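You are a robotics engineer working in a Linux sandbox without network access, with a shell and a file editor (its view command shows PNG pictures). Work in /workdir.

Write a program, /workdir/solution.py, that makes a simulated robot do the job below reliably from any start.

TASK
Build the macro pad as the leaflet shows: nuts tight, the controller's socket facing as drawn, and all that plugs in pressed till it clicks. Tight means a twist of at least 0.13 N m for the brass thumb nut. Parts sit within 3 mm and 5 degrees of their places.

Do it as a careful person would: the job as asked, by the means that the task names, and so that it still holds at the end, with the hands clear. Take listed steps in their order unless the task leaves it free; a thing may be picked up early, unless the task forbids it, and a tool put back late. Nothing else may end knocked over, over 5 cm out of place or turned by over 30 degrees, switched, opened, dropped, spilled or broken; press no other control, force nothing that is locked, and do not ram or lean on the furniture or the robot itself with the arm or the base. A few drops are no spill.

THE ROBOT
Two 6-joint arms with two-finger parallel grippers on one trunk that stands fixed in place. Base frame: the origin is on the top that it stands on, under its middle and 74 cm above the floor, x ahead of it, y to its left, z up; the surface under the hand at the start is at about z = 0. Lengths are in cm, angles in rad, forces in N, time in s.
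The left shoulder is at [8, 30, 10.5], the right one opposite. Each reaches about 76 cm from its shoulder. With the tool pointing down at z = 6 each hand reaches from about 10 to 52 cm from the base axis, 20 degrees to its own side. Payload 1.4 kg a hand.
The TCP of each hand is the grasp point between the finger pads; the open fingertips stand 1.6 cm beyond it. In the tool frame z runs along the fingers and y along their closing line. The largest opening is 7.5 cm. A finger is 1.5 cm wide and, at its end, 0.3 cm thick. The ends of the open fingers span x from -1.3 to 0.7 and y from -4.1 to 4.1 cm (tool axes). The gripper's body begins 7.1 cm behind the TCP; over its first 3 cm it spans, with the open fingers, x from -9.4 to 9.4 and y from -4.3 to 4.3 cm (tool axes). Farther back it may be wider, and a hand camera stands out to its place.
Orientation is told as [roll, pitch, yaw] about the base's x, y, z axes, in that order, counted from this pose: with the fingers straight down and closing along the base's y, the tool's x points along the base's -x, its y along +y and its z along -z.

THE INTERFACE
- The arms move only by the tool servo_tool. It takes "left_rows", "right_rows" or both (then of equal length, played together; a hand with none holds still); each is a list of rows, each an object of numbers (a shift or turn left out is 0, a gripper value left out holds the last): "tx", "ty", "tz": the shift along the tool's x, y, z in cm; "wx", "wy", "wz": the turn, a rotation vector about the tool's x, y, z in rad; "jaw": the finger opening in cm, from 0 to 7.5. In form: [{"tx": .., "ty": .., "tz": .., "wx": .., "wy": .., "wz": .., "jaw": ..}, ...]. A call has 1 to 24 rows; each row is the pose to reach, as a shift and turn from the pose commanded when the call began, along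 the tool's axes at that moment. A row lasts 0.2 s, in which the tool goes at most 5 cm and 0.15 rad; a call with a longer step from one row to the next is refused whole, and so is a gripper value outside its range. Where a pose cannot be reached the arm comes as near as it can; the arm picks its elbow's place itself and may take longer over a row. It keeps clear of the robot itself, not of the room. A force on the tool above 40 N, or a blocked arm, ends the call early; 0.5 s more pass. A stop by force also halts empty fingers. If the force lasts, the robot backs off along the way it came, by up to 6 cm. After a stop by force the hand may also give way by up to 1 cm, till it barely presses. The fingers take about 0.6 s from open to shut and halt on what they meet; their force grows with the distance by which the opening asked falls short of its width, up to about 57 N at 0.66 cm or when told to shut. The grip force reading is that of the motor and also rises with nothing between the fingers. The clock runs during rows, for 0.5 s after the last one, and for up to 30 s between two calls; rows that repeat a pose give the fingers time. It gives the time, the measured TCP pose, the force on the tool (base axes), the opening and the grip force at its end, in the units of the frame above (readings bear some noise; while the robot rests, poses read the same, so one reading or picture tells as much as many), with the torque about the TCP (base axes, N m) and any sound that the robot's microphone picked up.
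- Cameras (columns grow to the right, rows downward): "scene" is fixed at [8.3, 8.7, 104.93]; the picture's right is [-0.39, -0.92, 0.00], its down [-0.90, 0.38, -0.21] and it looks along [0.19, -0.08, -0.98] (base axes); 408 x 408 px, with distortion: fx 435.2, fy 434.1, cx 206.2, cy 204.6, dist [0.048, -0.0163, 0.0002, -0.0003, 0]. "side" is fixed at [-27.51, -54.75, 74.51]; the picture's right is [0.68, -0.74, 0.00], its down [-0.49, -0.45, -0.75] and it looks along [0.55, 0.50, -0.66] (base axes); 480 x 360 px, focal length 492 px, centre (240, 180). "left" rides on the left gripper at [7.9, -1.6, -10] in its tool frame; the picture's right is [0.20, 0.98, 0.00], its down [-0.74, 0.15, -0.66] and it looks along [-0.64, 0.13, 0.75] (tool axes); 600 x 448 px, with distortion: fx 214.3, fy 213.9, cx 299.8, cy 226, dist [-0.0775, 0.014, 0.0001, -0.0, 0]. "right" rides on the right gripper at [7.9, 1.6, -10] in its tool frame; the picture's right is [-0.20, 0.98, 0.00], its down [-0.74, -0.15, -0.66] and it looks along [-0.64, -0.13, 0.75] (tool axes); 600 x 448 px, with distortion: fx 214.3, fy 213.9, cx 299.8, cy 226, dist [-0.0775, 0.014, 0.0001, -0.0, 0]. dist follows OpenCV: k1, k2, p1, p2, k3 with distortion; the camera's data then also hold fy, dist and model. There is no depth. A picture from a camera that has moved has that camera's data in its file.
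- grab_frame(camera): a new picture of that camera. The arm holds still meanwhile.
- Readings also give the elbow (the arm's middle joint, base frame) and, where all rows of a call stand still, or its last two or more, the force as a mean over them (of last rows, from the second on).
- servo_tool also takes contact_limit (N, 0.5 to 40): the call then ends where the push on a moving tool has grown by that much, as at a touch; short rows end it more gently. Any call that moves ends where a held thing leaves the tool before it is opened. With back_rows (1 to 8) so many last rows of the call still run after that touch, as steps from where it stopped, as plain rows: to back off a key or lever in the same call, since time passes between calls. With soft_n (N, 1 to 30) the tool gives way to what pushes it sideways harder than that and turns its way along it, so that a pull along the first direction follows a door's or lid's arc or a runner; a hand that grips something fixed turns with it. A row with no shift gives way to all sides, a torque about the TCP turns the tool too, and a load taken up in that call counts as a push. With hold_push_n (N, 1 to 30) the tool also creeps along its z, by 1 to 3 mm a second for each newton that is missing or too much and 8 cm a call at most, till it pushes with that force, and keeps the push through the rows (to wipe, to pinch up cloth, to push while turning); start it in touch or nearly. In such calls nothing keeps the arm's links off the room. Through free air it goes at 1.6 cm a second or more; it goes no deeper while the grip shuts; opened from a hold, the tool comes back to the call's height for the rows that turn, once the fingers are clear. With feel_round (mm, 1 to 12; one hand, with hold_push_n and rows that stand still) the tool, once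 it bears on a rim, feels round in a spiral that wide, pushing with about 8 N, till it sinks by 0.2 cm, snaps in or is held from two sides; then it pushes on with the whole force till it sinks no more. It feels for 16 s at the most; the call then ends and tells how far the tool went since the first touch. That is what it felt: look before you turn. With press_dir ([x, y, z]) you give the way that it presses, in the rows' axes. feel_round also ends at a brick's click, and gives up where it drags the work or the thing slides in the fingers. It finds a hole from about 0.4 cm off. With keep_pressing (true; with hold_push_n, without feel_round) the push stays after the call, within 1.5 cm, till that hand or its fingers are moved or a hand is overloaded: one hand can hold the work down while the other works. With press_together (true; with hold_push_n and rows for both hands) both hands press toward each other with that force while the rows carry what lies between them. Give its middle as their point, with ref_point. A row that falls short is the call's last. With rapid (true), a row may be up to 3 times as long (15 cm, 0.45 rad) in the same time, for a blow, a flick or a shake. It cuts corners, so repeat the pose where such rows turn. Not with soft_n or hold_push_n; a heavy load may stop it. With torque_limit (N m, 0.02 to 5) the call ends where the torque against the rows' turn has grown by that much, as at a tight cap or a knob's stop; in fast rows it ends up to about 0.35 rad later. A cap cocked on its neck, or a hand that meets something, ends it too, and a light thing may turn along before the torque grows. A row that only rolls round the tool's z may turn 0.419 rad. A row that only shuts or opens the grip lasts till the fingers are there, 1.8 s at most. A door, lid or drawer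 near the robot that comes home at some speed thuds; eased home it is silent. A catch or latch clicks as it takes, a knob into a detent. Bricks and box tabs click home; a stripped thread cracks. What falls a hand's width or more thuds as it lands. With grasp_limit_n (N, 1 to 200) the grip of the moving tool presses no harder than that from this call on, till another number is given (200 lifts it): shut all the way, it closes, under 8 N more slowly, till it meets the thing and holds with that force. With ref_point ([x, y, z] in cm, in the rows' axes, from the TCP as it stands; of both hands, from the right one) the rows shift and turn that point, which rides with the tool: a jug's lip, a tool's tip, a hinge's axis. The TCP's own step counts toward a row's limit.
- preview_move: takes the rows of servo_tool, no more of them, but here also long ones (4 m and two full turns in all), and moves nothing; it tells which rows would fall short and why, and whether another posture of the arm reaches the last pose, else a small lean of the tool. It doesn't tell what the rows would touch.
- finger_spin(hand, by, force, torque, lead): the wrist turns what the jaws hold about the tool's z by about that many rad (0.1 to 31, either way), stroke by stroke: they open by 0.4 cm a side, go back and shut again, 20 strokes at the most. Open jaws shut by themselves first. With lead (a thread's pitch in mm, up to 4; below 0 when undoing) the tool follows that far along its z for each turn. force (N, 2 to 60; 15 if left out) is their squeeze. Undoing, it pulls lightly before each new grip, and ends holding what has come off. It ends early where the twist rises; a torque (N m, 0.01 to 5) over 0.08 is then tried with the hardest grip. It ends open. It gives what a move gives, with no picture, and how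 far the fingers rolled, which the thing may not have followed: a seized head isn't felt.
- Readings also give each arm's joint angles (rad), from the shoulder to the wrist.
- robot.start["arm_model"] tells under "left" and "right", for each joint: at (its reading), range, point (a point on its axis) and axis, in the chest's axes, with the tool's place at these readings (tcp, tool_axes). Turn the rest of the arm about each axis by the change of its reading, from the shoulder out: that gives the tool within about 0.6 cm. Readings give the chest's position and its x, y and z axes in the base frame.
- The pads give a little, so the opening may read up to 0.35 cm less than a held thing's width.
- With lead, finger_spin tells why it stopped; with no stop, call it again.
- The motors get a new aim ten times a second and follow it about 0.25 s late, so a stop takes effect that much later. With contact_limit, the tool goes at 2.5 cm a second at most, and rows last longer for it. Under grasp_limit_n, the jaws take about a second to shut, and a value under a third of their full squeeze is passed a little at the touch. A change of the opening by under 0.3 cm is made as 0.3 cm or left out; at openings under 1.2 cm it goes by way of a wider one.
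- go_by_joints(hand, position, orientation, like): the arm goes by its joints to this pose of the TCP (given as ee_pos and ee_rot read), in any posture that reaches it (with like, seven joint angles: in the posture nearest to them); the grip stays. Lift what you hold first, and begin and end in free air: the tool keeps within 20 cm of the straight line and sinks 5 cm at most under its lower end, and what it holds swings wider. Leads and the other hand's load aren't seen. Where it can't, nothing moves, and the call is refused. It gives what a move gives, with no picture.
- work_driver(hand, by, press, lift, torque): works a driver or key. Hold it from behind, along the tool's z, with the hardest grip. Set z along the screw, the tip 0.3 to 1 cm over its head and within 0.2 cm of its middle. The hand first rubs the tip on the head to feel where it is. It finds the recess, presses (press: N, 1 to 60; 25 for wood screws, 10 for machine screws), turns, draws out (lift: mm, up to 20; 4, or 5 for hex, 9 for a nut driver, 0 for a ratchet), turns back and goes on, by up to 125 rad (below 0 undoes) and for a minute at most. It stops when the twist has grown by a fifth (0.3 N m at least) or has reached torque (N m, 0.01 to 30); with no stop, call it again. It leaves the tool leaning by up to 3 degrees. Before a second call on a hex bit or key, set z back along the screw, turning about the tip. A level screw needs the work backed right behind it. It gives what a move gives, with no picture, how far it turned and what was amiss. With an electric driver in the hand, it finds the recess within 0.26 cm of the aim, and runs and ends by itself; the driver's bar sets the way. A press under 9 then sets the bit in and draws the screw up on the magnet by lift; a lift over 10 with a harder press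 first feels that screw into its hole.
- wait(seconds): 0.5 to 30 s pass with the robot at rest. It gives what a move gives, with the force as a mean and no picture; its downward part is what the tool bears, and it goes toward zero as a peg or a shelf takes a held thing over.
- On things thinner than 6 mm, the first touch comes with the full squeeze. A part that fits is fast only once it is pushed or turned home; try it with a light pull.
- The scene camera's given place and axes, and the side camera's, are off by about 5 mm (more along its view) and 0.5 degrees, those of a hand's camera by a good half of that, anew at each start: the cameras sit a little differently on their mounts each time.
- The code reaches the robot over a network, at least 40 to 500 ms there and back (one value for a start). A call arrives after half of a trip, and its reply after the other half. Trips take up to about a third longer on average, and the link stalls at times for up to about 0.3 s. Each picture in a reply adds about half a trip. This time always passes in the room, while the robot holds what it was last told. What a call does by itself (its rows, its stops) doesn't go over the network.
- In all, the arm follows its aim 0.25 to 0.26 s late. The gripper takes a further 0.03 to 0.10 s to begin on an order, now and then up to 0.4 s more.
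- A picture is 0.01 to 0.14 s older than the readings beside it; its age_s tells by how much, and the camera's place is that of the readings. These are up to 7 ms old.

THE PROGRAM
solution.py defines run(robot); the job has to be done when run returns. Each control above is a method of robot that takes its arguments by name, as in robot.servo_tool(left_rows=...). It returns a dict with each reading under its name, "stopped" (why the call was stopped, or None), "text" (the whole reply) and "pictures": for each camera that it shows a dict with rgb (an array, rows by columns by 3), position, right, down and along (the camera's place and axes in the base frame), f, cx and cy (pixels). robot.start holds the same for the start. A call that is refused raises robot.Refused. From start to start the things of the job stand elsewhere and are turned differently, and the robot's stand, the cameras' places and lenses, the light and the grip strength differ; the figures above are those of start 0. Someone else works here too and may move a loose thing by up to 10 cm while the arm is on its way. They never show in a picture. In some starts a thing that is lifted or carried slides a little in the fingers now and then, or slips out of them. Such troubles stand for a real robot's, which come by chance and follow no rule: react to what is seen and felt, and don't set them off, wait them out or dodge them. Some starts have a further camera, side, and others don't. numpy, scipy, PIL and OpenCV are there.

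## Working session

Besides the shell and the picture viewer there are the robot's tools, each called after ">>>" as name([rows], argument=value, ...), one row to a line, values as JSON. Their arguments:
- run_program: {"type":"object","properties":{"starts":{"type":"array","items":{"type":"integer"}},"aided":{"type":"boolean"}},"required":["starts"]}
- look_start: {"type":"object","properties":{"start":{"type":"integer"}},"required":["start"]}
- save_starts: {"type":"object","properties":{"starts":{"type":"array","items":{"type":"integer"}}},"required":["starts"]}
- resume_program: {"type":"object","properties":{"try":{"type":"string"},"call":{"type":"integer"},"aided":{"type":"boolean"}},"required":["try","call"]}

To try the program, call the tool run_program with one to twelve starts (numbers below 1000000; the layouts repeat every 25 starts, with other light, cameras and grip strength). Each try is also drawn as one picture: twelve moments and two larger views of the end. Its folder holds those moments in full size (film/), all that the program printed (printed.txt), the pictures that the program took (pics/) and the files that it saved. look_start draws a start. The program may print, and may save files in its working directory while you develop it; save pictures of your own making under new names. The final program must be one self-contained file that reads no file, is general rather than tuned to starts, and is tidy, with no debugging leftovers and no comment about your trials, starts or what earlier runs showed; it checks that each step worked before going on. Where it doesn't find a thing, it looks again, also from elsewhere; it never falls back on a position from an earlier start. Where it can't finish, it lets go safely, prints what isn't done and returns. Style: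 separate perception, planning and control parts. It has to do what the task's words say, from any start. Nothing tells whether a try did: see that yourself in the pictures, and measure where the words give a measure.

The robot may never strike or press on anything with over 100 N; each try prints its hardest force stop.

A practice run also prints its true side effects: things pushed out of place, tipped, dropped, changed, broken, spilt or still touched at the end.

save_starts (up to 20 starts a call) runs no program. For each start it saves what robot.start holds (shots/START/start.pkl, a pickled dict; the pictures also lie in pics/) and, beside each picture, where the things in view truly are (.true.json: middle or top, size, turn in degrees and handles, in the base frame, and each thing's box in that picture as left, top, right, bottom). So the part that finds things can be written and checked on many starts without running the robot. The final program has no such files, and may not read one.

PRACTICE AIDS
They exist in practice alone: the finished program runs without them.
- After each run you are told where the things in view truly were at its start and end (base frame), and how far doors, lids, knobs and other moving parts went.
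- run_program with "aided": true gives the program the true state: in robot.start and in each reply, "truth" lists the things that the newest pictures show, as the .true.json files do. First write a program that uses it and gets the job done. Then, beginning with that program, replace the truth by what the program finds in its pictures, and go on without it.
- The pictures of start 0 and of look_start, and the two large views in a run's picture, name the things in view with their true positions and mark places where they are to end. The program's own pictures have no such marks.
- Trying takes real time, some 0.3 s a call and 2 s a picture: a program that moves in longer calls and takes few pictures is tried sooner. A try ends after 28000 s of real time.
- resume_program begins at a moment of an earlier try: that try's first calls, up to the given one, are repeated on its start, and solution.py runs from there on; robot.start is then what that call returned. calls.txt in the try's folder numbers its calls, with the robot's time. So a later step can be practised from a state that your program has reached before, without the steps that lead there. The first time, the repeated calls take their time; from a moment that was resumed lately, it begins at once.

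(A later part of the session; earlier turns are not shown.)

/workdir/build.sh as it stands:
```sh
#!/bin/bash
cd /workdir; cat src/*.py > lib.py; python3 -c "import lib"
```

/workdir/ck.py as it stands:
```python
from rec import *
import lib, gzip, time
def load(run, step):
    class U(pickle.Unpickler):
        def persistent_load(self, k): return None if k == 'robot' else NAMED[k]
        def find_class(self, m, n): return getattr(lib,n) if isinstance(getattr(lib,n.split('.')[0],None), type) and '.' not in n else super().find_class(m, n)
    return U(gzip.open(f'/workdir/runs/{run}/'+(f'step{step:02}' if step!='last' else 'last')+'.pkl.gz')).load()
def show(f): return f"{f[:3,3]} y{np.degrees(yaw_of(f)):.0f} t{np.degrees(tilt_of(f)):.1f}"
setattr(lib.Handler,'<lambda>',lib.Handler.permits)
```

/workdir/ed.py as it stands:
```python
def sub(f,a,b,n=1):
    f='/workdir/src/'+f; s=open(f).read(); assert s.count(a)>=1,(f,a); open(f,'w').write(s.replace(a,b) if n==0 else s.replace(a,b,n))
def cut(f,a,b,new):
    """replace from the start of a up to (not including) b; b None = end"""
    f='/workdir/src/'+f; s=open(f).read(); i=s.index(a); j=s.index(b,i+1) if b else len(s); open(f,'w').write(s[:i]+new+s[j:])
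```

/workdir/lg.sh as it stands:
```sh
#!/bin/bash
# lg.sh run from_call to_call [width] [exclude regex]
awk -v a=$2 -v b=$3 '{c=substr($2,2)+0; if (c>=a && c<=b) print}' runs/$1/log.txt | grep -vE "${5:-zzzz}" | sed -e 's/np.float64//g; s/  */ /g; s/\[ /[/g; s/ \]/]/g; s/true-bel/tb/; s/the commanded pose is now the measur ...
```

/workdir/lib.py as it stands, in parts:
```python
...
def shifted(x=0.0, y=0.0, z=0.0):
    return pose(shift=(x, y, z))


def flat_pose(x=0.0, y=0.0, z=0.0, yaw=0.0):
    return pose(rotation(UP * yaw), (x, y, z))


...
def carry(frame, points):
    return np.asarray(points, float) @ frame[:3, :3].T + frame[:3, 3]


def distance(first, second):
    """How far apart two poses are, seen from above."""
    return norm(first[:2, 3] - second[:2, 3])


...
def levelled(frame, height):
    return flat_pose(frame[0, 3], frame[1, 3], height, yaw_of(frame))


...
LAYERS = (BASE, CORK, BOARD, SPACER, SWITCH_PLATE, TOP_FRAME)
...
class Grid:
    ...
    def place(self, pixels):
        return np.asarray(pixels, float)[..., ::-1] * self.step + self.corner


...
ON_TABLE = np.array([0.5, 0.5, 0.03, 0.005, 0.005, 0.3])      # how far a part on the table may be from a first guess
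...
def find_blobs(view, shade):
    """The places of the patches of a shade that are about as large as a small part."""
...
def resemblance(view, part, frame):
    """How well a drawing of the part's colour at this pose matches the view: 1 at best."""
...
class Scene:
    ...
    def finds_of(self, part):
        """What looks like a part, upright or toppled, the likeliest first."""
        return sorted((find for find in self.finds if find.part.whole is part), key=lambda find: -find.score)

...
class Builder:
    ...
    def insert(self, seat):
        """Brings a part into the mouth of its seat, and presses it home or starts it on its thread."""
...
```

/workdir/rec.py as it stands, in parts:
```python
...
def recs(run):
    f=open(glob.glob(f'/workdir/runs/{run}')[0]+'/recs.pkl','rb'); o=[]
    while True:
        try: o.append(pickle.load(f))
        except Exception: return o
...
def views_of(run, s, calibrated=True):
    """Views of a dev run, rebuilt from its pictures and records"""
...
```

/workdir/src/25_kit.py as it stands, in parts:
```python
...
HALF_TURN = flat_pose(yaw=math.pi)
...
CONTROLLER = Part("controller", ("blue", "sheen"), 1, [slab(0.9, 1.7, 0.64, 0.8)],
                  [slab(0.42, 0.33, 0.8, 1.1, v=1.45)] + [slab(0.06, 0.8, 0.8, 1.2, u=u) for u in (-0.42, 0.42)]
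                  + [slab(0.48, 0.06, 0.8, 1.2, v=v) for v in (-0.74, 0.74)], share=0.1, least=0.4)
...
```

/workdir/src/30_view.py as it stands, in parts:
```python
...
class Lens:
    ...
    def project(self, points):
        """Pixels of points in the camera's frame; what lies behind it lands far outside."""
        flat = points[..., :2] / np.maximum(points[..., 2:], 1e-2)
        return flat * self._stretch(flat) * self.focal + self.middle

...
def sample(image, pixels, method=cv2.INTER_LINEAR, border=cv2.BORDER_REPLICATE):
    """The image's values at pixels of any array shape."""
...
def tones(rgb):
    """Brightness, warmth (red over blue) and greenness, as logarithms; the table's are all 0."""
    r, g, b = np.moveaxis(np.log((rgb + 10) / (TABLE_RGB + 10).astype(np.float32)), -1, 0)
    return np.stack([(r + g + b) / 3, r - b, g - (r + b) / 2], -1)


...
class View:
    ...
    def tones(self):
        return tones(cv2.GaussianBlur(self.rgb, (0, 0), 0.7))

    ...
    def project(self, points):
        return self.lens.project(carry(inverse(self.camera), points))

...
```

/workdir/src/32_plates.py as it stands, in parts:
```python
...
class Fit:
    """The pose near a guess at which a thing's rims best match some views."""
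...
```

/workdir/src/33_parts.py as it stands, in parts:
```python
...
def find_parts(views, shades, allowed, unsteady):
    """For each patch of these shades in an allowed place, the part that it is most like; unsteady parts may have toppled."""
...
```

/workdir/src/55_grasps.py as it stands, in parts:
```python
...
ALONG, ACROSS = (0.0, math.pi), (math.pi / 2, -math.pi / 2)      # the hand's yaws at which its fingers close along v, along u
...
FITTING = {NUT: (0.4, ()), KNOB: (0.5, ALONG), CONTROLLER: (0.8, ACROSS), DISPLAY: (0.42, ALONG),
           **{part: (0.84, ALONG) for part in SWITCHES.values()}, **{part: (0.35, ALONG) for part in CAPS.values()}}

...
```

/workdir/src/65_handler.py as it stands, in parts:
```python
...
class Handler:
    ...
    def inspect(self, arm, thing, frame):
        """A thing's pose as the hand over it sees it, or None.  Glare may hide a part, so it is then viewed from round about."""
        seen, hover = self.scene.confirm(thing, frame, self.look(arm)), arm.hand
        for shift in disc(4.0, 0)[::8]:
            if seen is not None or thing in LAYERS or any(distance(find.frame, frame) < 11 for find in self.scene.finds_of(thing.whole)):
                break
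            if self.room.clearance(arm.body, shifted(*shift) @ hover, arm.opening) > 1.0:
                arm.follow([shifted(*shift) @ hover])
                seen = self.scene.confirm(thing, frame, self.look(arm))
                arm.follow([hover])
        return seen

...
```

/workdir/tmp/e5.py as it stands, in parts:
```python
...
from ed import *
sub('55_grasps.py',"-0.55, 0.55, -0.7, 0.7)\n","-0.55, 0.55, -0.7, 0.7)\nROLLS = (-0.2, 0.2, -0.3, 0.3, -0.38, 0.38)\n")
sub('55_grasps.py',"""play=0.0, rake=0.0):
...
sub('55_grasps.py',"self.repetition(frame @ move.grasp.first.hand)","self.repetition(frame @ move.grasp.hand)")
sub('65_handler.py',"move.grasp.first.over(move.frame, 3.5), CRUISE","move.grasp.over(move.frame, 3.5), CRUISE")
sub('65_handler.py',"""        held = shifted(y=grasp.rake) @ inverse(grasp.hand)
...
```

```bash
cd /workdir && ./lg.sh 065_start88 560 790 190 | grep -v -E "tour|twirl" | cut -c1-190 | awk 'NR<=26 || NR%6==0' | head -60; echo; ./lg.sh 065_start88 36 60 190 | head -20
```

```text
 957.2 c573 ! ['stopped in row 6 (right hand): the torque grew by the amount asked; ']
 967.0 c578 ! ['stopped in row 14 (right hand): the torque grew by the amount asked; ']
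 971.0 c582 pad 209/229 good=True [-0.05 -0.09 -0.2 -0.65]
 976.4 c586 ! ['stopped in row 3 (right hand): the torque grew by the amount asked; ']
 978.5 c588 ===== 12 plug in the controller (real 2151 s, cpu 69)
 983.1 c591 permits False left cost 9.2 yaw 90 lean [-0. -0.] z 2.4 left hand would fall short: row 10, 11, 12, 13 (row 10: the arm would meet the robot's body; short by 0.4 cm and 0.0 rad; 
 984.9 c593 permits True left cost 2.8 yaw 180 lean [-0.42 0.] z 2.0 
 984.9 c594 permits True left cost 2.8 yaw 180 lean [-0.61 0.] z 1.9 
 986.7 c596 permits True right cost 5.1 yaw 180 lean [-0.42 0.] z 2.0 
 986.7 c596 take controller [8.47 1.71 0.] y-148 t0.0 left cost 2.8 yaw 180 at [-0.37 0. 1.96] pitch 23 fit=False touch=False
 991.5 c598 confirm NO tb [0.23 -0.01 0.] dy-2 tilt0 []
 993.1 c600 confirm NO tb [0.23 -0.01 0.] dy-2 tilt0 ['er 0.41']
 996.1 c603 permits False left cost 10.9 yaw -90 lean [-0. -0.] z 2.4 left hand would fall short: row 7, 8, 9, 10 (row 7: the arm would meet the robot's body; short by 0.4 cm and 0.0 rad; no
 996.1 c604 permits True left cost 3.4 yaw -90 lean [0. -0.42] z 2.0 
 996.1 c605 permits True left cost 3.5 yaw -90 lean [0. -0.61] z 1.9 
 996.1 c605 take controller [8.25 0.51 0.] y122 t0.0 left cost 3.4 yaw -90 at [0. -0.37 1.96] pitch 23 fit=False touch=False
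 998.6 c607 confirm NO tb [0.45 1.19 0.] dy88 tilt0 []
1000.2 c609 confirm NO tb [0.45 1.19 0.] dy88 tilt0 []
1002.7 c612 confirm NO tb [0.45 1.19 0.] dy88 tilt0 []
1004.2 c613 search controller 1 views: None
1020.0 c620 search controller 3 views: [8.47 1.63 0.] y-150 t0.0 tb [0.23 0.07 0.] dy0 tilt0
1022.1 c622 permits True left cost 3.6 yaw 180 lean [-0.61 0.] z 1.9 
1022.1 c623 permits True left cost 3.9 yaw 180 lean [-0.42 0.] z 2.0 
1022.1 c623 take controller [8.47 1.63 0.] y-150 t0.0 left cost 3.6 yaw 180 at [-0.5 0. 1.93] pitch 32 fit=False touch=False
1027.3 c625 confirm NO tb [0.23 0.07 0.] dy0 tilt0 ['er 0.42']
1029.0 c627 permits True left cost 3.8 yaw -90 lean [0. -0.61] z 1.9 
1032.4 c632 confirm NO tb [0.43 1.32 0.] dy89 tilt0 ['er 0.52']
1053.6 c644 permits True left cost 4.8 yaw 180 lean [-0.42 0.] z 2.0 
1064.8 c654 permits True left cost 1.8 yaw 90 lean [-0. -0.] z 2.4 
1071.3 c660 take controller [8.46 1.56 0.] y-150 t0.0 left cost 6.0 yaw 180 at [-0.5 0. 1.93] pitch 32 fit=False touch=False
1094.4 c670 permits True left cost 7.1 yaw 180 lean [-0.42 0.] z 2.0 
1103.1 c678 confirm NO tb [0.23 0.06 0.] dy-1 tilt0 ['er 0.42']
1117.6 c688 confirm NO tb [-0.64 1.36 0.] dy-1 tilt0 ['er 0.51']
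1136.5 c697 take controller [8.55 1.66 0.] y-150 t0.0 left cost 8.3 yaw 180 at [-0.5 0. 1.93] pitch 32 fit=False touch=False
1147.9 c707 take controller [9. 0.49 0.] y-153 t0.0 left cost 4.8 yaw 0 at [-0.62 0. 1.88] pitch 40 fit=False touch=False
1181.7 c728 search controller 4 views: [8.57 1.59 0.] y-149 t0.0 tb [0.13 0.11 0.] dy-1 tilt0
1192.3 c737 confirm NO tb [0.13 0.11 0.] dy-1 tilt0 ['er 0.42']
1206.8 c747 confirm NO tb [-0.65 1.32 0.] dy-1 tilt0 []
1215.4 c758 permits True left cost 10.7 yaw 180 lean [-0.61 0.] z 1.9 
1250.7 c776 confirm NO tb [0.07 0.16 0.] dy-1 tilt0 ['er 0.43']
1257.0 c784 confirm NO tb [0.33 1.25 0.] dy89 tilt0 []

 88.1 c37 permits False right cost 0.1 yaw 0 lean [0. 0.] z 0.7 right hand would fall short: row 15 (row 15: the arm would meet the robot's body; short by 0.5 cm and 0.0 rad; no clear postur
 93.2 c40 permits False left cost 0.1 yaw 0 lean [0. 0.] z 0.7 left hand would fall short: row 15, 16, 17, 18 (row 15: the arm would meet the robot's body; short by 1.8 cm and 0.0 rad; no cl
 94.7 c42 permits False right cost 0.8 yaw 180 lean [0. 0.] z 0.7 right hand would fall short: row 12, 13, 14, 15 (row 12: the arm would meet the robot's body; short by 1.2 cm and 0.0 rad; n
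 94.7 c43 permits True right cost 0.9 yaw 0 lean [0. 0.] z 0.8 
 94.7 c44 permits False left cost 0.9 yaw 0 lean [0. 0.] z 0.8 left hand would fall short: row 15, 16, 17, 18 (row 15: the arm would meet the robot's body; short by 1.7 cm and 0.0 rad; no cl
 94.7 c45 permits False right cost 1.0 yaw 0 lean [0. 0.] z 0.8 right hand would fall short: row 17, 18 (row 17: the arm would meet the robot's body; short by 1.2 cm and 0.0 rad; no clear po
 94.7 c46 permits False left cost 1.1 yaw 0 lean [0. 0.] z 0.8 left hand would fall short: row 16, 17, 18, 19 (row 16: the arm would meet the robot's body; short by 1.7 cm and 0.017 rad; no 
 94.7 c47 permits False right cost 1.1 yaw 0 lean [0. 0.] z 0.7 right hand would fall short: row 17, 18, 19 (row 17: the arm would meet the robot's body; short by 0.9 cm and 0.0 rad; no clea
 94.7 c48 permits False left cost 1.1 yaw 0 lean [0. 0.] z 0.7 left hand would fall short: row 16, 17, 18, 19 (row 16: the arm would meet the robot's body; short by 1.7 cm and 0.0 rad; no cl
 94.7 c49 permits True right cost 1.1 yaw 0 lean [0. 0.] z 0.7 
 94.7 c50 permits False left cost 1.1 yaw 0 lean [0. 0.] z 0.7 left hand would fall short: row 15, 16, 17, 18 (row 15: the arm would meet the robot's body; short by 1.8 cm and 0.0 rad; no cl
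 94.7 c51 permits False left cost 1.2 yaw 180 lean [0. 0.] z 0.8 left hand would fall short: row 16, 17, 18, 19 (row 16: the arm would meet the robot's body; short by 1.9 cm and 0.0 rad; no 
 94.7 c52 permits False left cost 1.6 yaw 180 lean [0. 0.] z 0.7 left hand would fall short: row 16, 17, 18, 19 (row 16: the arm would meet the robot's body; short by 2.0 cm and 0.017 rad; n
 94.7 c53 permits False left cost 1.7 yaw 0 lean [0. 0.] z 0.8 left hand would fall short: row 15, 16, 17, 18 (row 15: the arm would meet the robot's body; short by 1.9 cm and 0.0 rad; no cl
 94.7 c54 permits False left cost 1.7 yaw 180 lean [0. 0.] z 0.8 left hand would fall short: row 16, 17, 18, 19 (row 16: the arm would meet the robot's body; short by 1.7 cm and 0.0 rad; no 
 94.7 c55 permits False left cost 1.9 yaw 0 lean [0. 0.] z 0.8 left hand would fall short: row 16, 17, 18, 19 (row 16: the arm would meet the robot's body; short by 1.8 cm and 0.0 rad; no cl
 94.7 c56 permits False left cost 1.9 yaw 0 lean [0. 0.] z 0.8 left hand would fall short: row 15, 16, 17, 18 (row 15: the arm would meet the robot's body; short by 1.6 cm and 0.0 rad; no cl
 94.7 c57 permits False left cost 2.0 yaw 180 lean [0. 0.] z 0.8 left hand would fall short: row 16, 17, 18, 19 (row 16: the arm would meet the robot's body; short by 1.9 cm and 0.0 rad; no 
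 94.7 c58 permits False left cost 2.1 yaw 0 lean [0. 0.] z 0.8 left hand would fall short: row 15, 16, 17, 18 (row 15: the arm would meet the robot's body; short by 1.7 cm and 0.017 rad; no 
 94.7 c59 permits False left cost 2.2 yaw 0 lean [0. 0.] z 0.8 left hand would fall short: row 16, 17, 18, 19 (row 16: the arm would meet the robot's body; short by 1.7 cm and 0.017 rad; no 
```

```bash
cd /workdir && cat vw.py | head -30; python3 vw.py 065_start88 "598,600,625,632,678,737" 3 1.6 "(150,120,450,400)"; cat src/33_parts.py
```

```text
# vw.py run start call,call,... [cols] [scale] [box]: views with believed outlines
import sys
from rec import *
run,s=sys.argv[1],int(sys.argv[1].split('start')[1]); calls=eval('['+sys.argv[2]+']'); cols=int(sys.argv[3]); sc=float(sys.argv[4]); box=eval(sys.argv[5]) if len(sys.argv)>5 else (0,0,600,448)
V=views_of(run,s); R=recs(run); ims=[]
for c in calls:
    i=min(range(len(V)),key=lambda i:abs(R[i]['call']-c)); v=V[i]; r=v.rec
    im=(255*(v.raw[...,::-1]/255.)**.75).astype(np.uint8); im=up(im[box[1]:box[3],box[0]:box[2]],sc)
    def dots(P,col):
        for p in (v.project(P)-box[:2]+.5)*sc-.5:
            if np.abs(p).max()<5000: cv2.circle(im,tuple(int(x) for x in p.round()),0 if sc<1.5 else 1,col,-1)
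    if len(sys.argv)<7:
        if r['thing']:
            t=NAMED[r['thing']]; dots(carry(v.hand@r['held'],t.points if t in LAYERS else t.corners),(0,0,255))
        if r['pad'] is not None: t=NAMED[r['top']]; dots(carry(r['pad']@shifted(z=LAYER_TOP[t]),t.points),(0,255,255))
    ims.append(cv2.putText(im,f"c{r['call']} {r['where']}",(3,14),0,.5,(0,255,255)))
cv2.imwrite('v/a.png',montage(ims,cols))
# ================================================================ perception: small parts

BLOB_HEIGHT = 0.75
ON_TABLE = np.array([0.5, 0.5, 0.03, 0.005, 0.005, 0.3])      # how far a part on the table may be from a first guess
IN_HAND = np.array([0.2, 0.2, 0.03, 0.001, 0.001, 0.001])     # the same in the fingers, which square it up

PAINT_WEIGHTS = np.array([0.3, 1.5, 2.0])                    # hue counts most, since shadows and glare change the brightness

Find = collections.namedtuple("Find", "part score frame")


def find_blobs(view, shade):
    """The places of the patches of a shade that are about as large as a small part."""
    low, high = np.array(SHADES[shade], np.float32).T
    mask = cv2.inRange(view.tones, low - TONE_BLUR / 2, high + TONE_BLUR / 2) & (255 * (view.clearance > 2)).astype(np.uint8)
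    _, _, stats, middles = cv2.connectedComponentsWithStats(cv2.morphologyEx(mask, cv2.MORPH_CLOSE, np.ones((5, 5))))
    places = view.on_plane(middles[1:], BLOB_HEIGHT)
    scales = view.lens.focal[0] / carry(inverse(view.camera), places)[:, 2]
    areas, spans = stats[1:, 4] / scales ** 2, stats[1:, 2:4].max(1) / scales
    return places[(areas > 0.35) & (stats[1:, 4] > 8) & (spans < 6.5) & (view.sharpness(places) > 3)]


def closest_views(views, place, count):
    """The views that show a small place best."""
    ring = place + disc(1.2, 0)[::3]
    worth = np.array([view.sharpness(place) * (view.camera[2, 3] / norm(view.camera[:3, 3] - place))
                      * view.shows(view.project(ring), 3).mean() ** 2 for view in views])
    return [views[i] for i in np.argsort(-worth)[:count] if worth[i] > max(1.0, 0.55 * worth.max())]


def resemblance(view, part, frame):
    """How well a drawing of the part's colour at this pose matches the view: 1 at best."""
    pixels = view.project(carry(frame, part.corners))
    corner = np.floor(pixels.min(0)) - 4
    width, height = np.minimum(np.ceil(pixels.max(0)) + 5 - corner, 200).astype(int)
    drawing = np.zeros((3 * height, 3 * width), np.uint8)
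    for solid, value in [(part.corners, 255)] + [(solid, 0) for solid in part.trim]:
        fill_hull(drawing, 3 * (view.project(carry(frame, solid)) - corner) + 1, value)
    drawn = cv2.GaussianBlur(cv2.resize(drawing, (width, height), interpolation=cv2.INTER_AREA) / 255, (0, 0), 1.0)
    window = np.stack(np.meshgrid(np.arange(width), np.arange(height)), -1) + corner
    shown, rgb = view.shows(window, 2), sample(view.rgb, window)
    drawn, tone = drawn[shown], tones(rgb[shown])
    own = likeness(tone, part.shades[0]) * drawn
    if own.sum() < 1:
        return 0.0
    tint = (tone - NEUTRAL) * ([1, 0, 0] if part is KNOB else [0, 1, 2])
    usual = own @ tint / own.sum()
    seen = np.clip(tint @ usual / (usual @ usual), 0, 1)
    for shade in part.shades[1:]:
        seen = np.maximum(seen, drawn * likeness(tone, shade))
    return (1 - ((seen - drawn) ** 2).sum() / (drawn ** 2).sum()) * min(1.0, own.sum() / drawn.sum() / part.share)


def fit_part(views, part, place):
    """The pose on the table near a place at which a part best matches the views."""
    fits = []
    for yaw in np.arange(0, math.pi / max(part.turns // 2, 1), 0.53) if part.turns else [0]:
        fit = Fit(views, part, flat_pose(*place[:2], 0, yaw), ON_TABLE, (8, 5, 4, 3, 2))
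        for turned in (fit.frame, fit.frame @ HALF_TURN) if part.turns == 1 else (fit.frame,):
            looks = np.mean(sorted(resemblance(view, part, turned) for view in views)[-2:])
            fits.append((0.75 * looks + 0.25 * fit.agreeing / max(fit.shown, 20), levelled(turned, 0)))
    return Find(part, *max(fits, key=lambda fit: fit[0]))


class Patch:
    """The piece of a view round a small part, to which paintings of the part are compared."""

    def __init__(self, view, shade, place):
        pixels = view.project(place + disc(2.1, -0.3, 0.5))
        self.view, self.corner = view, np.floor(pixels.min(0))
        self.size = np.minimum(np.ceil(pixels.max(0)) - self.corner, 160).astype(int)
        window = np.stack(np.meshgrid(*map(np.arange, self.size)), -1) + self.corner
        rgb, self.shown = sample(view.rgb, window), view.shows(window, 2)
        self.tones = tones(rgb)
        own, bare = likeness(self.tones, shade) * self.shown + 1e-6, table_like(self.tones) * self.shown + 1e-6
        own *= np.linalg.norm(self.tones[..., 1:], axis=-1) ** 4
        own, bare = (np.tensordot(weights, rgb, 2) / weights.sum() for weights in (own, bare))
        self.paints = np.array([bare, own, [0.25 * bare[0]] * 3, [1.5 * bare[0]] * 3], np.float32)
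        self.weights = PAINT_WEIGHTS / max(norm(tones(own)[1:]), 0.3)
        self.blank = self.misfit(self.paints[0])

    def misfit(self, painting):
        square = (((self.tones - tones(painting)) * self.weights) ** 2).sum(-1)[self.shown]
        return (square / (square + 1)).sum()

    def gain(self, thing, frame):
        """How much better the thing at this pose explains the patch than bare table does, in square cm."""
        to_camera = inverse(self.view.camera) @ frame @ thing.lie
        canvas = np.zeros((3 * self.size[1], 3 * self.size[0]), np.uint8)
        for solid, paint in thing.solids[::1 if inverse(to_camera)[2, 3] > 0.6 else -1]:
            fill_hull(canvas, 3 * (self.view.lens.project(carry(to_camera, solid)) - self.corner) + 1, paint)
        painting = cv2.GaussianBlur(cv2.resize(self.paints[canvas], tuple(self.size), interpolation=cv2.INTER_AREA), (0, 0), 1.0)
        return (self.blank - self.misfit(painting)) * (to_camera[2, 3] / self.view.lens.focal[0]) ** 2


def fit_stance(patches, thing, place):
    """The pose on the table near a place at which a painting of a thing best matches the patches, with its gain."""
    def climb(gain, spot, strides):
        for stride in strides:
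            for _ in range(4):
                tries = [spot + way * stride * axis for axis in np.eye(3) for way in (1, -1)]
                better, there = max(((worth(other), other) for other in tries), key=lambda pair: pair[0])
                if better <= gain:
                    break
                gain, spot = better, there
        return gain, spot

    def worth(spot):
        return np.mean([patch.gain(thing, flat_pose(spot[0], spot[1], 0, 0.7 * spot[2])) for patch in patches])

    starts = [np.r_[place[:2], yaw / 0.7] for yaw in np.arange(0, 2 * math.pi / thing.turns, math.pi / 6)]
    rough = sorted((climb(worth(spot), spot, (0.3,)) for spot in starts), key=lambda pair: -pair[0])
    gain, spot = max((climb(*pair, (0.15, 0.07, 0.03)) for pair in rough[:3]), key=lambda pair: pair[0])
    return gain, flat_pose(spot[0], spot[1], 0, 0.7 * spot[2])


def refined(find, views):
    """A find with its best pose: the display's dark rims mislead, so it is placed by its painting."""
    if find.part is not DISPLAY or find.score < DISPLAY.least:
        return find
    _, frame = fit_stance([Patch(view, "purple", find.frame[:3, 3] + BLOB_HEIGHT * UP) for view in views], DISPLAY, find.frame[:3, 3])
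    return find._replace(frame=frame)


def find_toppled(views, part, place):
    """How a part lies at a place if it has toppled there; None if it has not."""
    patches = [Patch(view, part.shades[0], place) for view in views]
    upright = max(fit_stance(patches, other, place)[0] for other in PARTS if other.solids and other.shades == part.shades)
    gain, frame, form = max(((*fit_stance(patches, form, place), form) for form in part.toppled), key=lambda fit: fit[0])
    return Find(form, 0.8, frame) if gain > max(0.4, upright * (1.1 if part is DISPLAY else 0.92)) else None


def find_parts(views, shades, allowed, unsteady):
    """For each patch of these shades in an allowed place, the part that it is most like; unsteady parts may have toppled."""
    finds = []
    for shade in shades:
        places = np.vstack([find_blobs(view, shade) for view in views])
        places = places[allowed(places[:, 0], places[:, 1])]
        while len(places):
            close = np.linalg.norm(places[:, None] - places, axis=-1) < 1.0
            place = np.median(places[close[close.sum(1).argmax()]], 0)
            places = places[np.linalg.norm(places - place, axis=1) > 1.6]
            near = closest_views(views, place, 3)
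            if near:
                fits = [fit_part(near, part, place) for part in PARTS if shade in part.shades]
                finds.append(refined(max(fits, key=lambda find: find.score), near))
                finds += filter(None, (find_toppled(near, part, place) for part in unsteady if shade == part.shades[0]))
    kept = []
    for find in sorted(finds, key=lambda find: (find.part in PARTS, -find.score)):
        if find.score > find.part.least and all(distance(find.frame, other.frame) > 1.4 for other in kept):
            kept.append(find)
    return kept


def in_hand(view, thing, guess):
    """The pose of a thing in the fingers; None if the view does not show it well."""
    if thing in LAYERS:
        fit = Sighting(view, thing, guess, 0.3)
        if fit.good:
            return fit.frame
        lengthwise = (inverse(fit.frame) @ guess)[0, 3]      # with both ends hidden, the view can't tell this
        return fit.frame @ shifted(x=lengthwise) if fit.agreeing >= max(45, 0.6 * fit.shown) else None
    slides = [shifted(*slide * view.hand[:3, 0]) @ guess for slide in np.arange(-10, 11) / 10]      # along the pads
    fit, share, painted = Fit([view], thing, guess, IN_HAND, (5, 3, 2, 2)), 0.65, None
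    if thing is DISPLAY:
        patch = Patch(view, "purple", guess[:3, 3] + 0.6 * UP)
        gains = [patch.gain(thing, slid) for slid in slides]
        if max(gains) > max(gains[10] + 0.45, 0.7):
            painted = shifted(*0.08 * view.hand[:3, 0]) @ slides[np.argmax(gains)]
            fit = Fit([view], thing, painted, IN_HAND, (3, 2, 2))
    elif fit.agreeing < 0.3 * fit.shown:
        fit, share = max((Fit([view], thing, slid, IN_HAND, (5, 3, 2, 2)) for slid in slides[2::4]), key=lambda fit: fit.agreeing), 0.75
    return fit.frame if fit.agreeing >= max(7, share * fit.shown) else painted
```

View /workdir/v/a.png

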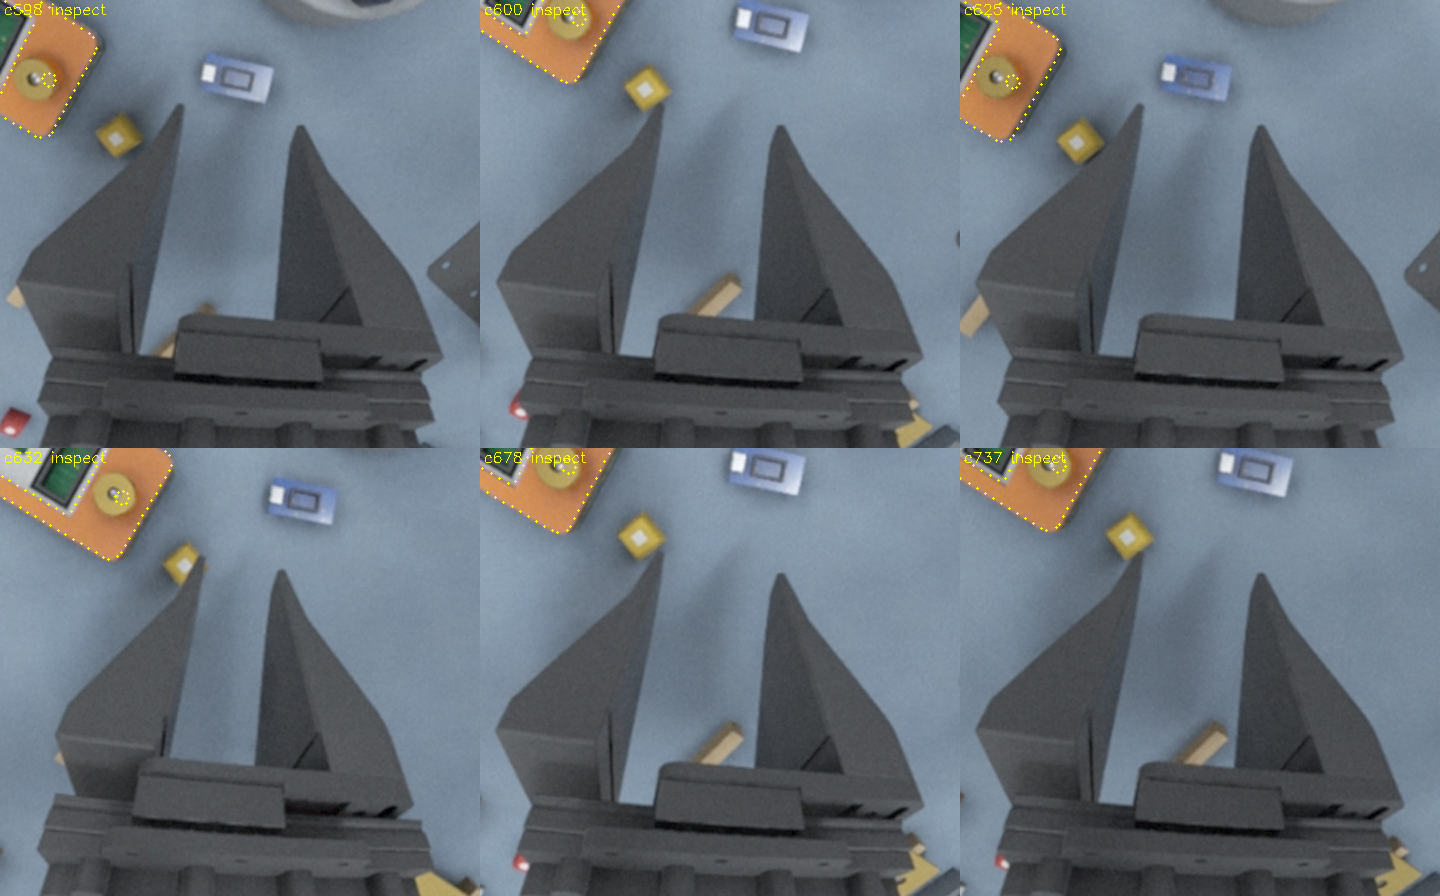

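```bash
cd /workdir && sed -n '/^class Fit/,/^class Sighting/p' src/32_plates.py; grep -n -A16 "^SHADES" src/25_kit.py src/30_view.py | cut -c1-170; cat > tmp/t9.py <<'EOF'
import sys; sys.path.insert(0,'/workdir')
from ck import *
run='065_start88'; V=views_of(run,88); R=recs(run)
g=flat_pose(8.47,1.71,0,np.radians(-148))
for i,r in enumerate(R):
    if 595<r['call']<800 and r['where']=='inspect':
        v=V[i]; fit=Fit([v],CONTROLLER,g,ON_TABLE,(8,5,4,3,2)); f=levelled(fit.frame,0)
        px=v.project(carry(g,[[0,-1.2,.8],[0.65,0,.8],[0,0,.8]])); 
        print(r['call'], show(f), fit.agreeing, fit.shown, round(resemblance(v,CONTROLLER,f),2), round(resemblance(v,CONTROLLER,f@HALF_TURN),2), len(find_blobs(v,'blue')), tones(sample(v.rgb,px[None]))[0].round(2).tolist())
EOF
python3 tmp/t9.py | head -32
```

```text
class Fit:
    """The pose near a guess at which a thing's rims best match some views."""

    def __init__(self, views, thing, guess, spread, reaches):
        self.frame, prior = guess, np.diag(np.asarray(spread, float) ** -2)
        for reach in reaches:
            traces = [trace_rims(view, thing, self.frame, reach) for view in views]
            effect, gaps, spreads = (np.concatenate(part) for part in zip(*traces))
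            prior_pull = prior @ twist_of(inverse(guess) @ self.frame)
            self.firm, pull, step, agreeing = rim_equations(effect, gaps, spreads, prior, prior_pull)
            self.frame = self.frame @ twisted(step)
        self.pull = pull + self.firm @ step
        self.agreeing, self.shown = int(agreeing.sum()), len(agreeing)      # how many samples agree, and of how many
        crosswise = agreeing[np.abs(effect[:, 0]) > np.abs(effect[:, 1])]
        self.anchored = crosswise.sum() >= 3                                # whether they fix its place lengthwise
        self.good = self.anchored and self.agreeing >= 25 and agreeing.mean() > 0.45 and crosswise.mean() >= 0.35
        self.refuted = self.shown >= 50 and agreeing.mean() < (0.3 if self.anchored else 0.55)


class Sighting(Fit):
src/25_kit.py:11:SHADES = {
src/25_kit.py-12-    "grey": ((-1.0, 0.45), (0.11, 0.24), (-0.05, 0.03)),
src/25_kit.py-13-    "white": ((0.05, 1.2), (0.14, 0.33), (-0.04, 0.04)),
src/25_kit.py-14-    "cork": ((-0.6, 0.4), (0.62, 0.95), (0.0, 0.11)),
src/25_kit.py-15-    "orange": ((-0.6, 0.4), (1.0, 1.9), (-0.1, 0.14)),
src/25_kit.py-16-    "paled": ((-0.5, 0.6), (0.4, 1.0), (-0.13, -0.05)),
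src/25_kit.py-17-    "board": ((-1.3, 0.4), (-0.3, 0.25), (0.17, 1.0)),
src/25_kit.py-18-    "black": ((-3.0, -0.85), (-0.2, 0.35), (-0.12, 0.1)),
src/25_kit.py-19-    "neutral": ((-3.0, 2.0), (0.12, 0.3), (-0.13, 0.04)),
src/25_kit.py-20-    "glare": ((0.6, 2.0), (0.15, 1.2), (-0.05, 0.3)),
src/25_kit.py-21-    "red": ((-1.3, 0.8), (0.55, 1.7), (-0.7, -0.15)),
src/25_kit.py-22-    "yellow": ((-1.2, 0.9), (0.6, 1.7), (0.15, 0.6)),
src/25_kit.py-23-    "green": ((-1.4, 0.6), (-0.15, 0.25), (0.22, 0.8)),
src/25_kit.py-24-    "blue": ((-1.4, 0.5), (-1.3, -0.25), (-0.16, 0.08)),
src/25_kit.py-25-    "sheen": ((-1.4, 0.9), (-1.3, -0.17), (-0.16, 0.06)),
src/25_kit.py-26-    "purple": ((-1.5, 0.3), (-0.2, 0.17), (-0.6, -0.13)),
src/25_kit.py-27-}
598 [8.48 1.49 0.  ] y-150 t0.0 15 40 0.47 0.46 2 [[0.33000001311302185, 0.09000000357627869, -0.03999999910593033], [-0.07999999821186066, -0.019999999552965164, -0.07000000029802322], [0.07999999821186066, 0.019999999552965164, -0.05999999865889549]]
600 [8.52 1.62 0.  ] y-149 t0.0 20 40 0.52 0.49 3 [[0.28999999165534973, 0.05000000074505806, -0.03999999910593033], [-0.05999999865889549, -0.11999999731779099, -0.07999999821186066], [0.05000000074505806, -0.05999999865889549, -0.07000000029802322]]
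607 [8.45 1.46 0.  ] y-149 t0.0 15 37 0.11 0.12 2 [[0.5, 0.20000000298023224, -0.019999999552965164], [-0.09000000357627869, 0.03999999910593033, -0.05999999865889549], [-0.0, 0.029999999329447746, -0.05000000074505806]]
609 [8.37 1.62 0.  ] y-150 t0.0 8 40 0.04 0.05 2 [[0.5099999904632568, 0.1899999976158142, -0.029999999329447746], [-0.10999999940395355, 0.019999999552965164, -0.05000000074505806], [0.25999999046325684, 0.10999999940395355, -0.029999999329447746]]
612 [8.48 1.49 0.  ] y-149 t0.0 32 37 0.85 0.59 3 [[-0.1899999976158142, -0.3400000035762787, -0.10000000149011612], [-0.33000001311302185, -0.17000000178813934, -0.10999999940395355], [-0.4300000071525574, -0.18000000715255737, -0.10000000149011612]]
625 [8.53 1.46 0.  ] y-149 t0.0 33 40 0.81 0.66 3 [[0.10000000149011612, -0.11999999731779099, -0.07000000029802322], [-0.23999999463558197, -0.20000000298023224, -0.09000000357627869], [-0.1899999976158142, -0.17000000178813934, -0.10000000149011612]]
630 [8.57 1.53 0.  ] y-150 t0.0 16 35 0.52 0.48 1 [[0.33000001311302185, 0.07999999821186066, -0.05000000074505806], [-0.029999999329447746, -0.07999999821186066, -0.07999999821186066], [0.019999999552965164, -0.009999999776482582, -0.07000000029802322]]
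632 [8.56 1.66 0.  ] y-149 t0.0 26 40 0.71 0.54 2 [[0.05000000074505806, -0.18000000715255737, -0.07000000029802322], [-0.17000000178813934, -0.25999999046325684, -0.09000000357627869], [-0.10000000149011612, -0.18000000715255737, -0.09000000357627869]]
641 [8.4  1.65 0.  ] y-149 t0.0 37 40 0.88 0.64 4 [[-0.23000000417232513, -0.41999998688697815, -0.07999999821186066], [-0.4399999976158142, -0.30000001192092896, -0.07999999821186066], [-0.3199999928474426, -0.30000001192092896, -0.10000000149011612]]
649 [8.56 1.5  0.  ] y-150 t0.0 14 40 0.38 0.37 2 [[0.3499999940395355, 0.10999999940395355, -0.03999999910593033], [0.03999999910593033, -0.03999999910593033, -0.05999999865889549], [0.09000000357627869, 0.009999999776482582, -0.05999999865889549]]
651 [8.56 1.68 0.  ] y-149 t0.0 18 40 0.51 0.49 3 [[0.3199999928474426, 0.05999999865889549, -0.03999999910593033], [-0.029999999329447746, -0.12999999523162842, -0.07000000029802322], [0.05000000074505806, -0.03999999910593033, -0.07000000029802322]]
656 [8.45 1.54 0.  ] y-149 t0.0 36 40 0.94 0.66 2 [[-0.5400000214576721, -0.9300000071525574, -0.0], [-0.6899999976158142, -0.5799999833106995, -0.07999999821186066], [-0.800000011920929, -0.9100000262260437, -0.009999999776482582]]
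662 [8.63 1.49 0.  ] y-149 t0.0 29 40 0.76 0.65 3 [[0.11999999731779099, -0.07999999821186066, -0.05999999865889549], [-0.18000000715255737, -0.20999999344348907, -0.09000000357627869], [-0.15000000596046448, -0.15000000596046448, -0.10000000149011612]]
667 [8.47 1.64 0.  ] y-149 t0.0 37 40 0.9 0.69 4 [[-0.27000001072883606, -0.49000000953674316, -0.09000000357627869], [-0.5699999928474426, -0.5099999904632568, -0.10000000149011612], [-0.6000000238418579, -0.6299999952316284, -0.07999999821186066]]
676 [8.5  1.55 0.  ] y-150 t0.0 16 40 0.46 0.45 2 [[0.3499999940395355, 0.09000000357627869, -0.03999999910593033], [-0.029999999329447746, -0.05000000074505806, -0.07000000029802322], [0.07999999821186066, 0.019999999552965164, -0.05000000074505806]]
678 [8.56 1.67 0.  ] y-149 t0.0 20 40 0.54 0.51 3 [[0.30000001192092896, 0.03999999910593033, -0.05000000074505806], [-0.019999999552965164, -0.17000000178813934, -0.07999999821186066], [0.019999999552965164, -0.05000000074505806, -0.05999999865889549]]
688 [8.6  1.56 0.  ] y-149 t0.0 25 40 0.59 0.41 2 [[-0.029999999329447746, -0.1899999976158142, -0.07999999821186066], [0.23999999463558197, 0.09000000357627869, -0.03999999910593033], [-0.3100000023841858, -0.12999999523162842, -0.07999999821186066]]
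693 [8.55 1.66 0.  ] y-150 t0.0 37 40 0.93 0.62 1 [[-0.6499999761581421, -1.0299999713897705, 0.009999999776482582], [-0.8100000023841858, -1.0499999523162842, 0.029999999329447746], [-1.0199999809265137, -1.1399999856948853, 0.05000000074505806]]
699 [8.51 1.5  0.  ] y-149 t0.0 30 40 0.76 0.64 3 [[0.12999999523162842, -0.09000000357627869, -0.05999999865889549], [-0.20999999344348907, -0.1599999964237213, -0.09000000357627869], [-0.12999999523162842, -0.1599999964237213, -0.07999999821186066]]
710 [8.47 1.71 0.  ] y-148 t0.0 0 0 -6.25 -6.19 0 [[-0.4699999988079071, -0.8799999952316284, -0.019999999552965164], [-1.159999966621399, -0.009999999776482582, -0.019999999552965164], [-1.1699999570846558, -0.10000000149011612, -0.07000000029802322]]
712 [8.47 1.71 0.  ] y-148 t0.0 0 0 0.0 0.0 0 [[-0.3199999928474426, -0.6700000166893005, -0.05999999865889549], [-1.159999966621399, 0.12999999523162842, -0.009999999776482582], [-1.159999966621399, -0.10999999940395355, -0.05000000074505806]]
715 [8.55 1.66 0.  ] y-154 t0.0 10 13 0.46 0.56 2 [[-0.5, -0.699999988079071, -0.07000000029802322], [-1.7000000476837158, -0.11999999731779099, -0.07000000029802322], [-1.2599999904632568, -0.05000000074505806, -0.029999999329447746]]
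718 [8.47 1.71 0.  ] y-148 t0.0 0 0 0.25 0.25 0 [[-0.44999998807907104, -0.8399999737739563, -0.03999999910593033], [-1.6200000047683716, -0.20999999344348907, -0.09000000357627869], [-0.8799999952316284, 0.019999999552965164, -0.03999999910593033]]
735 [8.63 1.55 0.  ] y-150 t0.0 14 40 0.35 0.35 2 [[0.4099999964237213, 0.11999999731779099, -0.029999999329447746], [0.05999999865889549, -0.029999999329447746, -0.05999999865889549], [0.11999999731779099, 0.029999999329447746, -0.05000000074505806]]
737 [8.59 1.68 0.  ] y-150 t0.0 20 40 0.51 0.49 3 [[0.3100000023841858, 0.05999999865889549, -0.03999999910593033], [-0.029999999329447746, -0.17000000178813934, -0.07999999821186066], [0.05000000074505806, -0.05000000074505806, -0.07000000029802322]]
747 [8.5  1.56 0.  ] y-148 t0.0 5 40 0.0 0.0 2 [[0.5199999809265137, 0.1899999976158142, -0.019999999552965164], [0.25, 0.10000000149011612, -0.029999999329447746], [0.38999998569488525, 0.1599999964237213, -0.029999999329447746]]
749 [8.58 1.71 0.  ] y-149 t0.0 6 40 0.03 0.02 2 [[0.46000000834465027, 0.15000000596046448, -0.029999999329447746], [0.15000000596046448, -0.009999999776482582, -0.05000000074505806], [0.33000001311302185, 0.11999999731779099, -0.029999999329447746]]
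752 [8.63 1.53 0.  ] y-149 t0.0 35 40 0.81 0.62 2 [[0.0, -0.1899999976158142, -0.07999999821186066], [-0.2199999988079071, -0.25, -0.09000000357627869], [-0.23999999463558197, -0.12999999523162842, -0.09000000357627869]]
776 [8.65 1.53 0.  ] y-149 t0.0 32 40 0.77 0.64 3 [[0.10999999940395355, -0.12999999523162842, -0.07999999821186066], [-0.17000000178813934, -0.27000001072883606, -0.09000000357627869], [-0.1599999964237213, -0.17000000178813934, -0.09000000357627869]]
782 [8.5  1.54 0.  ] y-149 t0.0 13 35 0.14 0.14 1 [[0.5099999904632568, 0.1899999976158142, -0.019999999552965164], [0.17000000178813934, 0.09000000357627869, -0.03999999910593033], [0.1599999964237213, 0.09000000357627869, -0.03999999910593033]]
784 [8.57 1.71 0.  ] y-147 t0.0 5 40 0.01 0.01 2 [[0.5, 0.18000000715255737, -0.019999999552965164], [0.23000000417232513, 0.03999999910593033, -0.05000000074505806], [0.3400000035762787, 0.12999999523162842, -0.029999999329447746]]
787 [8.66 1.49 0.  ] y-149 t0.0 30 35 0.83 0.59 4 [[-0.14000000059604645, -0.30000001192092896, -0.09000000357627869], [-0.25999999046325684, -0.20999999344348907, -0.10999999940395355], [-0.5, -0.15000000596046448, -0.07999999821186066]]
```

```bash
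cd /workdir && python3 - <<'EOF'
from ed import *
sub('33_parts.py','''    fits = []
    for yaw in np.arange(0, math.pi / max(part.turns // 2, 1), 0.53) if part.turns else [0]:
        fit = Fit(views, part, flat_pose(*place[:2], 0, yaw), ON_TABLE, (8, 5, 4, 3, 2))
''','''    fits, yaws = [], np.arange(0, math.pi / max(part.turns // 2, 1), 0.53) if part.turns else [0]
    for yaw, along in itertools.product(yaws, (0, -1.1, 1.1) if part is CONTROLLER else (0,)):      # glare may hide one end
        fit = Fit(views, part, flat_pose(*place[:2], 0, yaw) @ shifted(y=along), ON_TABLE, (8, 5, 4, 3, 2))
''')
sub('65_handler.py','''            if seen is not None or thing in LAYERS or any(distance(find.frame, frame) < 11 for find in self.scene.finds_of(thing.whole)):
                break
''','''            if seen is not None or thing in LAYERS or any(find.score > 0.6 and distance(find.frame, frame) < 11
                                                          for find in self.scene.finds_of(thing.whole)):
                break
''')
sub('55_grasps.py','part: (0.84, ALONG)','part: (0.77, ALONG)')
EOF
./build.sh; cat > tmp/t9.py <<'EOF'
import sys; sys.path.insert(0,'/workdir')
from ck import *
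run='065_start88'; V=views_of(run,88); R=recs(run)
g=flat_pose(8.47,1.71,0,np.radians(-148))
for i,r in enumerate(R):
    if 595<r['call']<700 and r['where']=='inspect':
        v=V[i]; t=time.time()
        F=find_parts([v],['blue'],lambda x,y: np.hypot(x-8.5,y-1.7)<5,[])
        print(r['call'], [(f.part.name, round(f.score,2), show(f.frame)) for f in F], round(time.time()-t,2))
EOF
python3 tmp/t9.py | head -32
```

```text
598 [] 0.02
600 [('controller', np.float64(0.52), '[8.51 1.63 0.  ] y-149 t0.0')] 0.14
607 [] 0.01
609 [] 0.01
612 [('controller', np.float64(0.85), '[8.48 1.49 0.  ] y-149 t0.0')] 0.13
625 [('controller', np.float64(0.45), '[9.63 1.18 0.  ] y-59 t0.0')] 0.13
630 [] 0.01
632 [('controller', np.float64(0.52), '[8.28 1.37 0.  ] y-130 t0.0')] 0.13
641 [('controller', np.float64(0.89), '[8.4  1.66 0.  ] y-149 t0.0')] 0.13
649 [] 0.01
651 [('controller', np.float64(0.5), '[8.56 1.68 0.  ] y-149 t0.0')] 0.13
656 [('controller', np.float64(0.94), '[8.45 1.55 0.  ] y-149 t0.0')] 0.15
662 [('controller', np.float64(0.46), '[9.74 1.19 0.  ] y-60 t0.0')] 0.16
667 [('controller', np.float64(0.91), '[8.47 1.64 0.  ] y-149 t0.0')] 0.18
676 [] 0.01
678 [('controller', np.float64(0.53), '[8.56 1.66 0.  ] y-149 t0.0')] 0.17
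688 [('controller', np.float64(0.51), '[9.06 2.08 0.  ] y-118 t0.0')] 0.2
693 [('controller', np.float64(0.93), '[8.55 1.66 0.  ] y-150 t0.0')] 0.15
699 [('controller', np.float64(0.45), '[9.31 1.71 0.  ] y-58 t0.0')] 0.15
```

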